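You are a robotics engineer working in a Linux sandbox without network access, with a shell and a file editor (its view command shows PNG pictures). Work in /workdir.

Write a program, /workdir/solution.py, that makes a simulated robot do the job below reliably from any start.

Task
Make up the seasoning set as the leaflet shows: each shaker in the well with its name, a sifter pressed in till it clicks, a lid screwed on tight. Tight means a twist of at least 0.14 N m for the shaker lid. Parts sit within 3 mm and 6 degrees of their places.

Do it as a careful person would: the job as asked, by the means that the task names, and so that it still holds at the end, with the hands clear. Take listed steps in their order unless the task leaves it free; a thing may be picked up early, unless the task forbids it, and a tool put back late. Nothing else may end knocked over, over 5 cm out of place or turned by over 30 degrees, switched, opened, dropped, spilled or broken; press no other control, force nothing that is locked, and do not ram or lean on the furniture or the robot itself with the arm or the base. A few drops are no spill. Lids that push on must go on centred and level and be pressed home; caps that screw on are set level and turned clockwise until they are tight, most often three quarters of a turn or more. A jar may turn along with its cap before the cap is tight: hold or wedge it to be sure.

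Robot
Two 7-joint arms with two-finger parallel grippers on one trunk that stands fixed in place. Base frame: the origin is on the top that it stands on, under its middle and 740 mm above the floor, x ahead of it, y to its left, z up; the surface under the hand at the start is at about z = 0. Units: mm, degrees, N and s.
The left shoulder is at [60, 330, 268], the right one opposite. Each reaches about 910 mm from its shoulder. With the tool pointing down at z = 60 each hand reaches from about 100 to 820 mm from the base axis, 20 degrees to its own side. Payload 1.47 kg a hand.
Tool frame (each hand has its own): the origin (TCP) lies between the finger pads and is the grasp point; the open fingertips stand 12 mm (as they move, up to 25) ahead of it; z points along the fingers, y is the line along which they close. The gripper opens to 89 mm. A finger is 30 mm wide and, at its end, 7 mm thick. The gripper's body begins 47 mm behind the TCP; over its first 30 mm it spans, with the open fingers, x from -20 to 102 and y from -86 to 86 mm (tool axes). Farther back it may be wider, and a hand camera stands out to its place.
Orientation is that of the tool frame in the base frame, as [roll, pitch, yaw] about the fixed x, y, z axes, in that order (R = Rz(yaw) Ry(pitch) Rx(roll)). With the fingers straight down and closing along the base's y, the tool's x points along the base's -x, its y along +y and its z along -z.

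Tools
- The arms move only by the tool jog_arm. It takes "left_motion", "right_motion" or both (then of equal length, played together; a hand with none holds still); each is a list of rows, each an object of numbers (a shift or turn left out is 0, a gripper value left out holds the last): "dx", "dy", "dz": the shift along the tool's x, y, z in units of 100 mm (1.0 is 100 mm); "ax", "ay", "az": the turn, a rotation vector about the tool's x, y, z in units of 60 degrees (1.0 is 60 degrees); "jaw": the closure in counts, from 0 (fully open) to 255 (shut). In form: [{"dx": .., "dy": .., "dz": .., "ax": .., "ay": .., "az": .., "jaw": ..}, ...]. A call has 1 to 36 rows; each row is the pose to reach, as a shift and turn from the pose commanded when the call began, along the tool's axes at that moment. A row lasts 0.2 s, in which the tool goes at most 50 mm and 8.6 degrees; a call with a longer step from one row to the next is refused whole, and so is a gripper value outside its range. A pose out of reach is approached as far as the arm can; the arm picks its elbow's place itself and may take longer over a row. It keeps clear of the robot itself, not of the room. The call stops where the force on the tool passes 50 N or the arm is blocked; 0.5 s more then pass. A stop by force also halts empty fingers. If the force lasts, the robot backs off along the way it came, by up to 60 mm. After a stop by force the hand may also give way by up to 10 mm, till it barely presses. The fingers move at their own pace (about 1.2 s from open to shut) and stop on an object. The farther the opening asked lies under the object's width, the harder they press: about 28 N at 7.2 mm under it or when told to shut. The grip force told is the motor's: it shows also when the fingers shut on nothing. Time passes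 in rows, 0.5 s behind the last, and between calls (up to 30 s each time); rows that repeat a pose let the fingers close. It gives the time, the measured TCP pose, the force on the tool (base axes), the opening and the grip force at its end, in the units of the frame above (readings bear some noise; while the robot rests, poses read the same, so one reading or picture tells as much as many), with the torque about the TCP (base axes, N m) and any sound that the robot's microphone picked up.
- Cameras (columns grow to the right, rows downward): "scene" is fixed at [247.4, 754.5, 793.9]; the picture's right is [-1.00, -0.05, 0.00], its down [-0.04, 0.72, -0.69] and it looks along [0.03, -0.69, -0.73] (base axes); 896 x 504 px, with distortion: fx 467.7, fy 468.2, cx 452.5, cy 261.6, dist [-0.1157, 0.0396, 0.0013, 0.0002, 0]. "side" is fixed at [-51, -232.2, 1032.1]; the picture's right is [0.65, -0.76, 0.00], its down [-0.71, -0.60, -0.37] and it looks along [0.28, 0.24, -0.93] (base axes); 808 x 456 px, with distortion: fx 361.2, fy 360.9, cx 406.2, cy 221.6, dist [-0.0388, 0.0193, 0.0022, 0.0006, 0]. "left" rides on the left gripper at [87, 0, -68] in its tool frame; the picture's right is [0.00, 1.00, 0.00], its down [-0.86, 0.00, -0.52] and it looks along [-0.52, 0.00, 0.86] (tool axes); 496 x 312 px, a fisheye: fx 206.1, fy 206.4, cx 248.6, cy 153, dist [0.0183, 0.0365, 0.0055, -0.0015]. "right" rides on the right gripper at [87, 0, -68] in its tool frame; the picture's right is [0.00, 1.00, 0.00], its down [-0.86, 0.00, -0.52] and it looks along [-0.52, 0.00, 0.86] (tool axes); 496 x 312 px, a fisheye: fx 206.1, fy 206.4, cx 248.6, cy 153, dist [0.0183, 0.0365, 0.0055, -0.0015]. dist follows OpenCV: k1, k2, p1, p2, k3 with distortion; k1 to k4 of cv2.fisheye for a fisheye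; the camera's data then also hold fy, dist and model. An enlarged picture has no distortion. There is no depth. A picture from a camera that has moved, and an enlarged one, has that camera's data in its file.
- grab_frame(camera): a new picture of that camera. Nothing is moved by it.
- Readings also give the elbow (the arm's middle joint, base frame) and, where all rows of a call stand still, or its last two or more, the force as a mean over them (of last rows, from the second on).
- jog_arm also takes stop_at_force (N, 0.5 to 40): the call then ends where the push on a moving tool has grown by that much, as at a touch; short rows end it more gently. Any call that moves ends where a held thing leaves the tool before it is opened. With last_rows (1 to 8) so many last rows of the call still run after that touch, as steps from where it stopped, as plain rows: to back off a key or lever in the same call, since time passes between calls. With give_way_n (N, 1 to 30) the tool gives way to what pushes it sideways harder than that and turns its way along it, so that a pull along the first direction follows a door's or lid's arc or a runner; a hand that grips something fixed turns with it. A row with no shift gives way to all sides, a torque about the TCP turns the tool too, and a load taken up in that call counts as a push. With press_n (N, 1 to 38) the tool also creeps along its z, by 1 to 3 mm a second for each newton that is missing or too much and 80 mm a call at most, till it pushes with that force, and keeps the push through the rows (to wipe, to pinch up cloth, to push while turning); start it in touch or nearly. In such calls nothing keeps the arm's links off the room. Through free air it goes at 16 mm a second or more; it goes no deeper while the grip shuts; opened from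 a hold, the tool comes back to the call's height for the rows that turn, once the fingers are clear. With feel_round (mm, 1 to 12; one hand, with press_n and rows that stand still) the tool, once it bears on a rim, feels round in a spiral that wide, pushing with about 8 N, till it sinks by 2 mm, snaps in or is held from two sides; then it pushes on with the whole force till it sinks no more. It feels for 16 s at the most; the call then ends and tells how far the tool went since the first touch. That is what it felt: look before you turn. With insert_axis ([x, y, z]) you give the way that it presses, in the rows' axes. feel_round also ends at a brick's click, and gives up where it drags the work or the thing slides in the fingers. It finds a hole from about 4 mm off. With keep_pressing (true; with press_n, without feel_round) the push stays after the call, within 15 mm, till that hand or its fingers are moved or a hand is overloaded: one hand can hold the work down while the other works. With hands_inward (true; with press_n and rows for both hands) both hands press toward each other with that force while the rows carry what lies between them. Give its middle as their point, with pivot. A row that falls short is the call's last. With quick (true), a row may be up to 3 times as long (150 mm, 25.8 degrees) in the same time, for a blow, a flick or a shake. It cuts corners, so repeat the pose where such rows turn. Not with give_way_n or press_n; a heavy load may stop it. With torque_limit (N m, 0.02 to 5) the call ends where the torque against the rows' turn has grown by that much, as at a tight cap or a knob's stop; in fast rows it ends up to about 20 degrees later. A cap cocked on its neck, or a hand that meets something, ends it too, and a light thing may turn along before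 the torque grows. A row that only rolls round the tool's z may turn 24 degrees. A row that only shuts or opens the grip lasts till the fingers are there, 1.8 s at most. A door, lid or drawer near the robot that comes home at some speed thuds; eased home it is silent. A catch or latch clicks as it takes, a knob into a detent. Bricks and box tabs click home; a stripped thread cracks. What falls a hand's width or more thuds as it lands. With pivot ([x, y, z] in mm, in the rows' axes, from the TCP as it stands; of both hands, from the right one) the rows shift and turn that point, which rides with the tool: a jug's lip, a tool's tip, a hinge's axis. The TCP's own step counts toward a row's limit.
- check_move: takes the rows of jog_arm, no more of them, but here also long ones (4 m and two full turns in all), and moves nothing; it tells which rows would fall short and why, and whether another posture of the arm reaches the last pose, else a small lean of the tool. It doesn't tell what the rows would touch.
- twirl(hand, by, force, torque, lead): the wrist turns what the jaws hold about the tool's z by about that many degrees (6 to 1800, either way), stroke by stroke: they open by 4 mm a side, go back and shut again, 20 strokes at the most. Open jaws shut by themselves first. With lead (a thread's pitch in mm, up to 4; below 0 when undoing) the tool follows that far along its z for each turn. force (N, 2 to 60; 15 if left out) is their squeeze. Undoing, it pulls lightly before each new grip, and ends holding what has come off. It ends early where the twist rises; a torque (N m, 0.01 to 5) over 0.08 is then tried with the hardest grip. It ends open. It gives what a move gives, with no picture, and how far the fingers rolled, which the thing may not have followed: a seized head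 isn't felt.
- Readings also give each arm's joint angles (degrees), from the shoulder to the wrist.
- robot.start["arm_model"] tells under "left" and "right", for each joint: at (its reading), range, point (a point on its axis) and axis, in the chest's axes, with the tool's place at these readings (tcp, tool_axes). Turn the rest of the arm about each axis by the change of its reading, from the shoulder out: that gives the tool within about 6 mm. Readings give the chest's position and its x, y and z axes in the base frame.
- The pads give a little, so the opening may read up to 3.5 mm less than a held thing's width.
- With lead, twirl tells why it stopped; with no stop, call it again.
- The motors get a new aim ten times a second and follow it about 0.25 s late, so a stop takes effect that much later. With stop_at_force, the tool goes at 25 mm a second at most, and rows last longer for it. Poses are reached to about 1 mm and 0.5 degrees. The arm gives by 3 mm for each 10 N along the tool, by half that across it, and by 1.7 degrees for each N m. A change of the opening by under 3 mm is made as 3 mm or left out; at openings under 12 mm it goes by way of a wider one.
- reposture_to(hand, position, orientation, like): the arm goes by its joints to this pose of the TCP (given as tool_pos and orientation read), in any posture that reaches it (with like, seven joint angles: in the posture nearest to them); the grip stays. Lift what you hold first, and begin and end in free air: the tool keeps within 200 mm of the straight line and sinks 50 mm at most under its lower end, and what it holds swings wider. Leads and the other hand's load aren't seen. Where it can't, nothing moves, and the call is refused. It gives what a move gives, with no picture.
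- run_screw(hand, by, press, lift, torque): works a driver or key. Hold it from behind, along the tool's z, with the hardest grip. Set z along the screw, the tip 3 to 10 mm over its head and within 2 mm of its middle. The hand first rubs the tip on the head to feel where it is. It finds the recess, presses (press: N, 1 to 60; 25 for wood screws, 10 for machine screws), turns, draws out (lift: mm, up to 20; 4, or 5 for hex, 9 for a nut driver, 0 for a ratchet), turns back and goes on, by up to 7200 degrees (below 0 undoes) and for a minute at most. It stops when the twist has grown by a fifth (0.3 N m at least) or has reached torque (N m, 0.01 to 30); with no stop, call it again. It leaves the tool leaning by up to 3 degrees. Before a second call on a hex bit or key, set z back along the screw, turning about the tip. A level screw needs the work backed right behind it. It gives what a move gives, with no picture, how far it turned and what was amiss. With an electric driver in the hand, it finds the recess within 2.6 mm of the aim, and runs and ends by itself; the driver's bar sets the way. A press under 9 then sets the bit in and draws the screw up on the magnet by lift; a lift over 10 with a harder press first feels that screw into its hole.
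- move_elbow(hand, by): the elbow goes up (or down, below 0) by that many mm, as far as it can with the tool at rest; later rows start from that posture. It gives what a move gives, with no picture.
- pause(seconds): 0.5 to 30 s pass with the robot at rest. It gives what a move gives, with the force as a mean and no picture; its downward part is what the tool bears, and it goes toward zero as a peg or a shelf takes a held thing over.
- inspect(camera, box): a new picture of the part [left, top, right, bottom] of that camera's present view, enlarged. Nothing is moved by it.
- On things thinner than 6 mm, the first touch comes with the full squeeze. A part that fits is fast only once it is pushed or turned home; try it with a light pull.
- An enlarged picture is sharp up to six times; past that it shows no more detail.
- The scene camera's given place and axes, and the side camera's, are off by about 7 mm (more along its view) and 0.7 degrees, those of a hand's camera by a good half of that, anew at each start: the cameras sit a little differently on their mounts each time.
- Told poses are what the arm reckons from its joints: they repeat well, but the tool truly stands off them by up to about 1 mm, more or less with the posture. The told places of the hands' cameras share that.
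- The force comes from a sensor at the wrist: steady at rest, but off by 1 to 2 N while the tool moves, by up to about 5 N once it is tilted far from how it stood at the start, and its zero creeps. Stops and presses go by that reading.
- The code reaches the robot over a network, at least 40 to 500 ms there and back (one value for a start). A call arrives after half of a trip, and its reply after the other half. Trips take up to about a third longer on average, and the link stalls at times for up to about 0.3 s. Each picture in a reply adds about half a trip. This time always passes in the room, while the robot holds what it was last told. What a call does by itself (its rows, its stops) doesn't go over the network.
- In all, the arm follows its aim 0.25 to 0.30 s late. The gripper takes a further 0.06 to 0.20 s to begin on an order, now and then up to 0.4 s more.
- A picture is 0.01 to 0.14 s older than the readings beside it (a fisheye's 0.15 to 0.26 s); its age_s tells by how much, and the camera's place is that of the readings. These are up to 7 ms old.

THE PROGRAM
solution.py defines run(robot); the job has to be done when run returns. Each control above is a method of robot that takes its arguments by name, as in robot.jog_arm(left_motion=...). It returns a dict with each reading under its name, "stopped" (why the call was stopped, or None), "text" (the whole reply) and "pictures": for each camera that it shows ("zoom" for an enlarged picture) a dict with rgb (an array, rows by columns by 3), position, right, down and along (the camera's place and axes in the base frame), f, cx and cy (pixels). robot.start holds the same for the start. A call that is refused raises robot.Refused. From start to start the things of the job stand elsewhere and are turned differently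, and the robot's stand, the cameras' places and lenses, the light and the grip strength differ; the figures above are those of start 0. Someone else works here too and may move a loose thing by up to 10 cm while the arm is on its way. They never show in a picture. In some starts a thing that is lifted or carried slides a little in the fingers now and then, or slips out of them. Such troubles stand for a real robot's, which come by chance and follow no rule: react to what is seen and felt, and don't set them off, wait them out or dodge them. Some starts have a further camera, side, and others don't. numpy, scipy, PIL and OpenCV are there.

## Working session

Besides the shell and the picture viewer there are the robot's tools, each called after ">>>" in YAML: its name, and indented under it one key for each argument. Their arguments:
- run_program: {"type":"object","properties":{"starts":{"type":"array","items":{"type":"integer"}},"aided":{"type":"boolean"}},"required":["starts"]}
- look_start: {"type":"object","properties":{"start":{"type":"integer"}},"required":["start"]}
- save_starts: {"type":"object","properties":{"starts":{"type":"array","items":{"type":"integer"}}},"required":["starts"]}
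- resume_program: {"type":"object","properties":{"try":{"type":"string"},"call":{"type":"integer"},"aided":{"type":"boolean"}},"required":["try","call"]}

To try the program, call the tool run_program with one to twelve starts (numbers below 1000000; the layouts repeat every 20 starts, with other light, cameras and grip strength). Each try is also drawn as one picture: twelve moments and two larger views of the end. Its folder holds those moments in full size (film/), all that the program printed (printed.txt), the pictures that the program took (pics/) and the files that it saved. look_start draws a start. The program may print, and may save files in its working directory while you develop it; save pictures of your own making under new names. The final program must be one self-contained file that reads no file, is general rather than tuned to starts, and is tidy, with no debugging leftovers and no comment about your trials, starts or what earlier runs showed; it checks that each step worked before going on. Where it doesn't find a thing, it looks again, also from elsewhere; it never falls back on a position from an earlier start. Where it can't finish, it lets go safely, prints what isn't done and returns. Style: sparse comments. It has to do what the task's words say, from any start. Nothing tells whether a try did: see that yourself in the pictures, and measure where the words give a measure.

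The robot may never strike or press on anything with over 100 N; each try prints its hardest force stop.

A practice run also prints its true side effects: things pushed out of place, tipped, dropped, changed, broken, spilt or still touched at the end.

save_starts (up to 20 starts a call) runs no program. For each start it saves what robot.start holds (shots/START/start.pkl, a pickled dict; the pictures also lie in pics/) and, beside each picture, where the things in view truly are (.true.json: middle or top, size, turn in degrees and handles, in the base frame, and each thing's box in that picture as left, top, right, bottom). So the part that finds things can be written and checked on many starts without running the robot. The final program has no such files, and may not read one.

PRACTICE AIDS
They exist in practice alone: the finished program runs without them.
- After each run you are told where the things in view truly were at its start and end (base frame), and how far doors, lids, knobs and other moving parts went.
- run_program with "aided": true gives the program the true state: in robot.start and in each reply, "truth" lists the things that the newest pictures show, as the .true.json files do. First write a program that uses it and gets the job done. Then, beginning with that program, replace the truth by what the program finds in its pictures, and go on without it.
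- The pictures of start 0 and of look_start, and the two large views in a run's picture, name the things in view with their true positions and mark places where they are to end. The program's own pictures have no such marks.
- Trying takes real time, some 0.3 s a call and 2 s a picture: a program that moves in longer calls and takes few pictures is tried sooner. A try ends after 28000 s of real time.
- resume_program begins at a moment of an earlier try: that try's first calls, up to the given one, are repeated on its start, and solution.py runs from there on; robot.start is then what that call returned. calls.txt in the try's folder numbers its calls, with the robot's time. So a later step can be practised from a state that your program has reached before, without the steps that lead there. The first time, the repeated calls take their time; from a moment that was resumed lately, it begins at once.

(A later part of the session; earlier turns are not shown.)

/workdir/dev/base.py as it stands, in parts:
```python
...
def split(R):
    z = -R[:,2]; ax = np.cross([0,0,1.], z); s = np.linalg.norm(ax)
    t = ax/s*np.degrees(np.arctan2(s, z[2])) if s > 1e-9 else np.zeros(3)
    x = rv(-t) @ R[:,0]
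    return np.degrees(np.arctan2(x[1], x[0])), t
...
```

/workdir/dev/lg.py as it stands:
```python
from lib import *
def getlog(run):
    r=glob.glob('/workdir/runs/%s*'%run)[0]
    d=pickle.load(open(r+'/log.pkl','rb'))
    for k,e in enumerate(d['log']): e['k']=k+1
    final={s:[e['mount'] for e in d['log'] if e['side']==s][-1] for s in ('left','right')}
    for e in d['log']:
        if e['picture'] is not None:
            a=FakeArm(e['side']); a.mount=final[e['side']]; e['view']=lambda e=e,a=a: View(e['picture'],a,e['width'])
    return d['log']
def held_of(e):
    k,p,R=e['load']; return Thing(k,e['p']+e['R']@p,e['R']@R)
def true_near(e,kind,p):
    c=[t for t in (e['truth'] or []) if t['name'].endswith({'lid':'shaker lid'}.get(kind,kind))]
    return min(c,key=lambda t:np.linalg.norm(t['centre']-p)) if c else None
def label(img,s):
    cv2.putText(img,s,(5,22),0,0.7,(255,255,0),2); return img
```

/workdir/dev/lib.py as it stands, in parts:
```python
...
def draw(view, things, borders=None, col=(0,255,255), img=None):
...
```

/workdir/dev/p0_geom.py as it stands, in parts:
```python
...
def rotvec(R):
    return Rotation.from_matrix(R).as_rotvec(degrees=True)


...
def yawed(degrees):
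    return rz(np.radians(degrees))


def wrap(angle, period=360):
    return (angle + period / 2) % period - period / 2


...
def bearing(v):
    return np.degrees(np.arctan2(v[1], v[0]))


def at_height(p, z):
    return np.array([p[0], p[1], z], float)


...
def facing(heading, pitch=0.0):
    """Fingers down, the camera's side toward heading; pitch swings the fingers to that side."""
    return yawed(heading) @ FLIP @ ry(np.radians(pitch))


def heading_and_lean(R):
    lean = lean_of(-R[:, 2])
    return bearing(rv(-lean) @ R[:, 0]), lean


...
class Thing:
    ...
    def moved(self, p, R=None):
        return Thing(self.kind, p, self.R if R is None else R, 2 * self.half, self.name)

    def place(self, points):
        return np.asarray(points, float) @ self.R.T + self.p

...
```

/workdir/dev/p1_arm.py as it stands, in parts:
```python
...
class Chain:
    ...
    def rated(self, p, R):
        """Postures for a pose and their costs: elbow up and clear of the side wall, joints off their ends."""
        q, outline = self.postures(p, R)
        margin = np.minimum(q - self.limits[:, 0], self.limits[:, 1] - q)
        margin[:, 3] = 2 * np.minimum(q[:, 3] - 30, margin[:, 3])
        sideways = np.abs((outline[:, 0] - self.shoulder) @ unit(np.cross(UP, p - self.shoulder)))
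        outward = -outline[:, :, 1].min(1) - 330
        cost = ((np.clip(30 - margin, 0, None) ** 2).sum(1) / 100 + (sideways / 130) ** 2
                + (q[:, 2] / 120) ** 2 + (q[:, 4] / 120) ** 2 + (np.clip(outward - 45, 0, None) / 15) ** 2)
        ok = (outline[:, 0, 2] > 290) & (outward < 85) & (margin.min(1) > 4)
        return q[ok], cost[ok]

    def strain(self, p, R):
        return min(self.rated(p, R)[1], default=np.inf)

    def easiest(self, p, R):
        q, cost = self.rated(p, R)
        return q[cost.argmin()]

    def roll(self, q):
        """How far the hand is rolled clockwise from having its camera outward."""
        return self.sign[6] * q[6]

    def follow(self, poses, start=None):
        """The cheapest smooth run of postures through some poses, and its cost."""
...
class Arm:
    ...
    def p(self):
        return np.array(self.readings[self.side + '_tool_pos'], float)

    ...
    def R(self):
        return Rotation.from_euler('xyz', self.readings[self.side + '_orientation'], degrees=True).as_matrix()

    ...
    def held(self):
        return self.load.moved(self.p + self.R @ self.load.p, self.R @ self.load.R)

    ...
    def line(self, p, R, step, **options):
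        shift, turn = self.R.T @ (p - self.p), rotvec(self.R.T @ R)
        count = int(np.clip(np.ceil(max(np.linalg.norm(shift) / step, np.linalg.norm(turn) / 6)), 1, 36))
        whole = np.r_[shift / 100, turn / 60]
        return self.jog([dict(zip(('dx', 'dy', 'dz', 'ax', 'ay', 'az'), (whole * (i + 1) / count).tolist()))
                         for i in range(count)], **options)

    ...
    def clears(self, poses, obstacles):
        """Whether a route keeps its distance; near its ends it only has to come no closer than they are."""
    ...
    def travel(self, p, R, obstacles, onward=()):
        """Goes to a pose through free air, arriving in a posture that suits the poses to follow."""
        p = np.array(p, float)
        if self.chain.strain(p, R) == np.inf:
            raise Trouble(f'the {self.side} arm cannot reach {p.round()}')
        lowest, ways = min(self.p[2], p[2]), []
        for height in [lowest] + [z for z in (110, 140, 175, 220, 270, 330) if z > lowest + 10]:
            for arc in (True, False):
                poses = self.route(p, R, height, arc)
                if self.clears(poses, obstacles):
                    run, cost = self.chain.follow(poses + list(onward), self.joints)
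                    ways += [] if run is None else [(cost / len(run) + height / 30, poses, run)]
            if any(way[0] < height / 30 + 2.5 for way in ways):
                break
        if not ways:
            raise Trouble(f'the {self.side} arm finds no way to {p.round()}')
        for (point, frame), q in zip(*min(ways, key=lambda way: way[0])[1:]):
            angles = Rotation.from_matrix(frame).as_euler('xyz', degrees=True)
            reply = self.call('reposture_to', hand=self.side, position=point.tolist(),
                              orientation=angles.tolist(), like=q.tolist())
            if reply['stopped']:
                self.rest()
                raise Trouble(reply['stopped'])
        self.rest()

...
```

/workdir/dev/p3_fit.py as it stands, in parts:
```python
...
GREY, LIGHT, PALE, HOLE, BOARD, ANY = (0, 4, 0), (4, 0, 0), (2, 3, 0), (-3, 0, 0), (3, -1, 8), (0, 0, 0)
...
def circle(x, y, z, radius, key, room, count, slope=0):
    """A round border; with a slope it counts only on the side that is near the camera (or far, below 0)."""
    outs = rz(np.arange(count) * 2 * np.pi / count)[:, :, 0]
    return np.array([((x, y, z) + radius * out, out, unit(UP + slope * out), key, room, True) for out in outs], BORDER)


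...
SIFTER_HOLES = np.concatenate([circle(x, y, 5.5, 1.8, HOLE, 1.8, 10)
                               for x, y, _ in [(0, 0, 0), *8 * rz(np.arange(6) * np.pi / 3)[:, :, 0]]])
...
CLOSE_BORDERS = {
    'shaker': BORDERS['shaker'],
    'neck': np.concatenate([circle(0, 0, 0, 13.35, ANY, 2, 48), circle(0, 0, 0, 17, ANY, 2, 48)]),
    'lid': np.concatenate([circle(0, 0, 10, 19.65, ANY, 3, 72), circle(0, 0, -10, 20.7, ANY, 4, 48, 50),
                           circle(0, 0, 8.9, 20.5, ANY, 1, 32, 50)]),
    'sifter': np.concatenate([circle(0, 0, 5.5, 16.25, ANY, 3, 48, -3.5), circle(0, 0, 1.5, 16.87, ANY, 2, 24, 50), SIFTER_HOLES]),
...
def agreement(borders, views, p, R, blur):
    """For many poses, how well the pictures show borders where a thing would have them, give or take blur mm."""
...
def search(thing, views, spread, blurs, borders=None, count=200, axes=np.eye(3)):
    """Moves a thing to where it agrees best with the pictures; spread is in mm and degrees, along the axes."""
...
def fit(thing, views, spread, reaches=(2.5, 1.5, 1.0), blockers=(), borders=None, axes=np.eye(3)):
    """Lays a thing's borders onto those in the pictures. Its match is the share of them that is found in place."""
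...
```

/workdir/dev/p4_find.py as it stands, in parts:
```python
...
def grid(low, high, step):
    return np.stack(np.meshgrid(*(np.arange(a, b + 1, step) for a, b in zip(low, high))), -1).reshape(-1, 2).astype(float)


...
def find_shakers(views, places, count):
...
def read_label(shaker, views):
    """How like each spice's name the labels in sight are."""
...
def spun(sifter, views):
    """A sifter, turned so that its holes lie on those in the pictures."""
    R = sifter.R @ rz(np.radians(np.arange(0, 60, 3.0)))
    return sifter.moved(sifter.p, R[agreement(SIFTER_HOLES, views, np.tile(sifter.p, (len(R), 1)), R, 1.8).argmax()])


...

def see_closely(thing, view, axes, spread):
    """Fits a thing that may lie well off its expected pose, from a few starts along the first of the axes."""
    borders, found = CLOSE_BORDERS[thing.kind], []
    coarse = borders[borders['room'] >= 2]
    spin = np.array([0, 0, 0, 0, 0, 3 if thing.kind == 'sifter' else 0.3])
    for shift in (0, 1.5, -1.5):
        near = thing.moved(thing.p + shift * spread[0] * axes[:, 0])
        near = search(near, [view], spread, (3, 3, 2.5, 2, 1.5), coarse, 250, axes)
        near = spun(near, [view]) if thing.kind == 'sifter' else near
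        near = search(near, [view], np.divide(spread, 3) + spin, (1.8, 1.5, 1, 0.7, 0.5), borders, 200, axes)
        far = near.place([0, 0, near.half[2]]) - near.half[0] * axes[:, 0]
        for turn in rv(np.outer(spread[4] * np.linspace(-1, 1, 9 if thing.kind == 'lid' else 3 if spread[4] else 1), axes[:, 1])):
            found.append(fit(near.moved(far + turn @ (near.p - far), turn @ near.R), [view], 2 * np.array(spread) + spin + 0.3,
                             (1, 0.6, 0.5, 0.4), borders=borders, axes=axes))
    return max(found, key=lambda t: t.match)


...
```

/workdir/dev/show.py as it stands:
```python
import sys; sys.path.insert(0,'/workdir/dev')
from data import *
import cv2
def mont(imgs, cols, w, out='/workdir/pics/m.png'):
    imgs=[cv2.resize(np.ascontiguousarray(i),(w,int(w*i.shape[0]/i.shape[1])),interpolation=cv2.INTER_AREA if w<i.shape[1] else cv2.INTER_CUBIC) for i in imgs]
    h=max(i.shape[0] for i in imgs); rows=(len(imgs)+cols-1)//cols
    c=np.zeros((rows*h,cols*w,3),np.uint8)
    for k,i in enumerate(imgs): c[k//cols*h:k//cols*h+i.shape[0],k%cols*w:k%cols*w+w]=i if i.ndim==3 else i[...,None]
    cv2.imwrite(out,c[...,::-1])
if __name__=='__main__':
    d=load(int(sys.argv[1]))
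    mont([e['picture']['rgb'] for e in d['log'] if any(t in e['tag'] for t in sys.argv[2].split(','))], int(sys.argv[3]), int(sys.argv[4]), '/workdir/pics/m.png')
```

```bash
cd /workdir/dev; cat > ed.py <<'E'
def sub(f,a,b):
    s=open(f).read(); assert s.count(a)==1,(f,a,s.count(a)); open(f,'w').write(s.replace(a,b))
def redef(f,name,text,indent=''):
    """replace a def (up to the next def/class/comment block at the same or lower indent)"""
    import re
    L=open(f).read().split('\n')
    i=[k for k,l in enumerate(L) if l.startswith(indent+'def '+name+'(')]; assert len(i)==1,(name,i)
    i=i[0]; j=i+1
    while j<len(L) and (not L[j].strip() or L[j].startswith(indent+' ')): j+=1
    while not L[j-1].strip(): j-=1
    L[i:j]=text.strip('\n').split('\n') if text else []
    open(f,'w').write('\n'.join(L))
E
python3 - <<'E'
from ed import *
I='    '
sub('p1_arm.py',"(margin.min(1) > 4)","(margin.min(1) > 4) & (np.abs(q[:, 4]) < 120)")
redef('p1_arm.py','settle','''
    def settle(self, p, R, slack=0.25):
        """Works off the last millimetre."""
        for k in range(10):
            miss, turn = p - self.p, rotvec(R @ self.R.T)
            if max(np.linalg.norm(miss * (1, 1, 0.3)), 0.6 * np.linalg.norm(turn)) < slack + 0.06 * k:
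                break
            self.line(self.p + 0.6 * miss, rv(0.6 * turn) @ self.R, 5)
''',I)
redef('p1_arm.py','route','''
    def route(self, p, R, height, arc, haste):
        """Poses from here to a goal: up, across at a height (straight, or round the shoulder), down."""
        shoulder = self.chain.shoulder
        (a0, lean0), (a1, lean1) = heading_and_lean(self.R), heading_and_lean(R)
        out0, out1 = (self.p - shoulder)[:2], (p - shoulder)[:2]
        b0, b1 = bearing(out0), bearing(out1)
        guess0, guess1 = b0 - self.chain.roll(self.joints), b1 - self.chain.roll(self.chain.easiest(p, R))
        a0, a1 = guess0 + wrap(a0 - guess0), guess1 + wrap(a1 - guess1)
        z0, z1 = max(height, self.p[2]), max(height, p[2])
        turns = max(abs(a1 - a0) / 100, np.linalg.norm(lean1 - lean0) / 20) * (1 + abs(haste))
        count = int(np.ceil(max(np.linalg.norm(out1 - out0) / 130, abs(b1 - b0) / 25, turns, abs(z1 - z0) / 130, 1)))
        poses = [(at_height(self.p, z0), self.R)] if z0 > self.p[2] + 3 else []
        for t in np.arange(1, count + 1) / count:
            out, turned_by = out0 + t * (out1 - out0), np.clip(t + haste * min(t, 1 - t), 0, 1)
            if arc:
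                radius = (1 - t) * np.linalg.norm(out0) + t * np.linalg.norm(out1)
                out = yawed(b0 + t * (b1 - b0))[:2, 0] * radius
            poses.append((at_height(shoulder[:2] + out, z0 + t * (z1 - z0)),
                          rv(lean0 + turned_by * (lean1 - lean0)) @ facing(a0 + turned_by * (a1 - a0))))
        return poses + [(p, R)] * int(z1 > p[2] + 1)
''',I)
sub('p1_arm.py','''            for arc in (True, False):
                poses = self.route(p, R, height, arc)
                if self.clears(poses, obstacles):
                    run, cost = self.chain.follow(poses + list(onward), self.joints)
                    ways += [] if run is None else [(cost / len(run) + height / 30, poses, run)]
            if any(way[0] < height / 30 + 2.5 for way in ways):
                break
''','''            for haste, arc in itertools.product((0, 1, -1), (True, False)):
                if haste and ways:
                    break
                poses = self.route(p, R, height, arc, haste)
                if self.clears(poses, obstacles):
                    run, cost = self.chain.follow(poses + list(onward), self.joints)
                    ways += [] if run is None else [(cost / len(run) + height / 30, poses, run)]
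            if any(way[0] < height / 30 + 2.5 for way in ways):
                break
''')
sub('p1_arm.py','''    def strain(self, p, R):
        return min(self.rated(p, R)[1], default=np.inf)
''','''    def strain(self, p, R):
        crossing = max(-p[1] * np.sign(self.shoulder[1]) - 130, 0) / 25
        return min(self.rated(p, R)[1], default=np.inf) + crossing
''')
sub('p3_fit.py',"circle(0, 0, 0, 13.35, ANY","circle(0, 0, 0, 13.4, ANY")
s=open('p4_find.py').read()
s=s[:s.index('def see_closely')]+'''def see_level(thing, view, reach):
    """Fits a thing whose height and tilt are known."""
    borders = CLOSE_BORDERS[thing.kind]
    plain = borders[~np.isin(borders, SIFTER_HOLES)]
    places = grid((-reach, -reach), (reach, reach), 0.4)
    places = thing.p + np.c_[places, np.zeros(len(places))]
    thing = thing.moved(places[agreement(plain, [view], places, np.tile(thing.R, (len(places), 1, 1)), 0.5).argmax()])
    thing = spun(thing, [view]) if thing.kind == 'sifter' else thing
    return fit(thing, [view], (2, 2, 0, 0, 0, 3 * (thing.kind == 'sifter')), (1, 0.6, 0.5, 0.4), borders=borders)


def see_held(held, view, axes):
    """Where a thing sits between the fingers, in which it may have slid or swung; axes are the tool's."""
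    borders, spread = CLOSE_BORDERS[held.kind], np.array([3, 1.2, 3, 0.3, 6, 0])
    spin = np.array([0, 0, 0, 0, 0, 3 if held.kind == 'sifter' else 0.3])
    starts = [see_level(held, view, 5)] if held.kind in ROUND else []
    for shift in (0, 4.5, -4.5):
        near = search(held.moved(held.p + shift * axes[:, 0]), [view], spread, (3, 3, 2.5, 2, 1.5), borders[borders['room'] >= 2], 250, axes)
        near = spun(near, [view]) if held.kind == 'sifter' else near
        near = search(near, [view], spread / 3 + spin, (1.8, 1.5, 1, 0.7, 0.5), borders, 200, axes)
        far = near.place([0, 0, near.half[2]]) - near.half[0] * axes[:, 0]
        for turn in rv(np.outer(np.linspace(-6, 6, 9 if held.kind == 'lid' else 3), axes[:, 1])):
            starts.append(near.moved(far + turn @ (near.p - far), turn @ near.R))
    return max((fit(start, [view], 2 * spread + spin + 0.3, (1, 0.6, 0.5, 0.4), borders=borders, axes=axes) for start in starts),
               key=lambda t: t.match)
'''
open('p4_find.py','w').write(s)
sub('p4_find.py',"np.arange(a, b + 1, step)","np.arange(a, b + step / 2, step)")
E
cat > t1.py <<'E'
from lg import *
for run in ('013_start3','013_start13'):
    L=getlog(run); n=0
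    for e in L:
        if e['picture'] is None or e['load'] is None: continue
        kind=e['load'][0]
        if 'gauge_seat/picture' in e['where'] and kind!='shaker' and e['k']<(700 if run=='013_start3' else 2000):
            v=e['view'](); aim=held_of(e).p+50*e['R'][:,0]
            s=see_level(Thing('neck',at_height(aim,82)) if kind=='sifter' else Thing('sifter',at_height(aim,80.5)),v,8)
            print(e['k'],s.kind,s.p,'%.2f'%s.match,true_near(e,'shaker',s.p)['centre'])
        if 'gauge_load/picture' in e['where'] and kind=='lid' and e['k']<(700 if run=='013_start3' else 2000):
            s=see_held(held_of(e),e['view'](),e['R']); print('    ',e['k'],'held',(s.p-e['p'])@e['R'],'%.1f %.2f'%(s.tilt,s.match))
E
python3 t1.py
cat > t2.py <<'E'
from lg import *
def tn(e,p):
    t=true_near(e,'shaker',p); return (t['name'],p-t['centre'],t['tilt'])
for run,a,b in (('013_start0',98,112),('013_start13',330,460)):
    L=getlog(run); P=[e for e in L[a:b] if e['picture'] is not None and 'look_round' in e['where']]
    for e1,e2 in zip(P[::2],P[1::2]):
        V=[e1['view'](),e2['view']()]
        c={'013_start0':np.array([443.7,433,22]),'013_start13':np.array([417,512,21.] if e1['k']<345 else [487,514,21.])}[run]
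        r=130 if 'seek' in e1['where'] else 16
        F=find_shakers(V,grid(c[:2]-r,c[:2]+r,8),8 if r>20 else 3)
        print(e1['k'],e1['where'][:20],true_near(e1,'shaker',c)['centre'])
        for t in F:
            f=fit(t,V,(2,2,2,4,4,4)); print('    ',t.p,'%.0f s%.2f m%.2f'%(t.tilt,t.score,f.match),tn(e1,f.p),read_label(f,V))
E
python3 t2.py
```

```text
310 neck [299.86 214.8   82.  ] 0.65 [301.0, 215.0, 46.0]
364 neck [307.97 141.17  82.  ] 0.67 [308.0, 142.0, 46.0]
420 neck [315.26  65.72  82.  ] 0.64 [316.0, 66.0, 46.0]
460 neck [323.7   -6.44  82.  ] 0.73 [324.0, -8.0, 46.0]
472 neck [323.48  -7.04  82.  ] 0.63 [324.0, -8.0, 46.0]
     530 held [-0.6   1.25 17.58] 0.4 0.79
531 sifter [301.35 216.27  80.5 ] 0.76 [301.0, 215.0, 46.0]
     578 held [-2.68  1.07 18.05] 0.2 0.77
579 sifter [308.95 142.58  80.5 ] 0.75 [309.0, 141.0, 46.0]
     608 held [ 0.21  1.15 18.29] 0.2 0.78
609 sifter [316.51  67.32  80.5 ] 0.73 [317.0, 66.0, 46.0]
     673 held [-1.66  1.25 18.54] 0.1 0.75
674 sifter [322.33  -6.19  80.5 ] 0.26 [324.0, -8.0, 46.0]
     686 held [-1.62  1.2  18.47] 0.1 0.74
687 sifter [322.37  -6.24  80.5 ] 0.26 [324.0, -8.0, 46.0]
     698 held [-2.12  1.1  18.58] 0.2 0.74
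699 sifter [322.76  -6.17  80.5 ] 0.24 [324.0, -8.0, 46.0]
586 neck [278.58 265.49  82.  ] 0.57 [278.0, 267.0, 46.0]
601 neck [278.49 265.67  82.  ] 0.58 [278.0, 267.0, 46.0]
614 neck [278.72 265.42  82.  ] 0.58 [278.0, 267.0, 46.0]
627 neck [278.57 265.67  82.  ] 0.54 [278.0, 267.0, 46.0]
664 neck [278.71 265.68  82.  ] 0.56 [278.0, 267.0, 46.0]
676 neck [278.41 265.73  82.  ] 0.66 [278.0, 267.0, 46.0]
736 neck [274.37 190.52  82.  ] 0.75 [273.0, 191.0, 46.0]
793 neck [269.5  117.09  82.  ] 0.72 [269.0, 117.0, 46.0]
874 neck [264.41  42.93  82.  ] 0.68 [264.0, 43.0, 46.0]
     963 held [-0.33 -1.26 18.2 ] 0.7 0.75
964 sifter [270.98 270.35  80.5 ] 0.09 [278.0, 266.0, 46.0]
     1048 held [-0.06 -0.37 18.36] 0.5 0.81
1049 sifter [291.59 191.08  80.5 ] 0.15 [274.0, 192.0, 46.0]
     1060 held [ 0.08 -0.27 18.39] 0.1 0.82
1061 sifter [274.14 192.39  80.5 ] 0.76 [274.0, 192.0, 46.0]
101 fetch/examine/look_r [447.0, 426.0, 21.0]
337 seek/look_round/look [486.0, 512.0, 21.0]
392 fetch/examine/look_r [486.0, 512.0, 21.0]
398 seek/look_round/look [486.0, 512.0, 21.0]
453 fetch/examine/look_r [486.0, 512.0, 21.0]
     [485.27 513.87  22.67] 90 s0.18 m0.98 ('garlic shaker', array([0.27, 1.37, 0.14]), 90) [ 0.91 -0.18  0.2  -0.13]
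```

```bash
cd /workdir/dev; cat > t2.py <<'E'
from lg import *
import lib
ims=[]
D=lib.distinct; lib.distinct=lambda T,l,a: D(T,-1,a)
for run,a,b in (('013_start0',98,108),('013_start13',330,460)):
    L=getlog(run); P=[e for e in L[a:b] if e['picture'] is not None and 'look_round' in e['where']]
    for e1,e2 in zip(P[::2],P[1::2]):
        V=[e1['view'](),e2['view']()]
        c={'013_start0':np.array([443.7,433,22]),'013_start13':np.array([417,512,21.] if e1['k']<345 else [487,514,21.])}[run]
        r=130 if 'seek' in e1['where'] else 16
        F=find_shakers(V,grid(c[:2]-r,c[:2]+r,8),8 if r>20 else 3)
        print(e1['k'],e1['where'][:20],true_near(e1,'shaker',c)['centre'])
        G=[]
        for t in F:
            f=fit(t,V,(2,2,2,4,4,4)); G.append(f); print('    ',t.p,'%.0f s%.2f m%.2f'%(t.tilt,t.score,f.match),read_label(f,V))
        if e1['k']!=398: ims+=[label(draw(v,G[:1]),str(e1['k'])) for v in V]
mont(ims,4,500)
E
python3 t2.py
```

```text
101 fetch/examine/look_r [447.0, 426.0, 21.0]
     [431.45 420.84  40.01] 10 s0.00 m0.00 [0. 0. 0. 0.]
337 seek/look_round/look [486.0, 512.0, 21.0]
     [483.73 516.13  24.64] 91 s0.14 m0.88 [ 0.32 -0.09  0.12 -0.21]
     [362.83 384.08  33.26] 167 s0.01 m0.02 [0. 0. 0. 0.]
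     [524.42 516.    21.95] 44 s-0.02 m0.12 [0. 0. 0. 0.]
392 fetch/examine/look_r [486.0, 512.0, 21.0]
     [488.57 512.85  19.76] 87 s0.12 m0.97 [ 0.89 -0.19  0.21 -0.1 ]
398 seek/look_round/look [486.0, 512.0, 21.0]
     [486.5  512.9   21.43] 90 s0.14 m0.94 [ 0.53 -0.16  0.09 -0.29]
     [477.23 463.01  21.31] 90 s0.02 m0.30 [0.07 0.02 0.1  0.16]
     [380.07 417.57  24.29] 89 s0.02 m0.30 [ 0.   -0.   -0.07  0.2 ]
     [380.57 458.82  30.49] 91 s0.01 m0.24 [ 0.09 -0.07  0.06  0.09]
     [522.34 491.86  19.62] 64 s0.00 m0.18 [0.04 0.12 0.06 0.07]
453 fetch/examine/look_r [486.0, 512.0, 21.0]
     [485.27 513.87  22.67] 90 s0.18 m0.98 [ 0.91 -0.18  0.2  -0.13]
```

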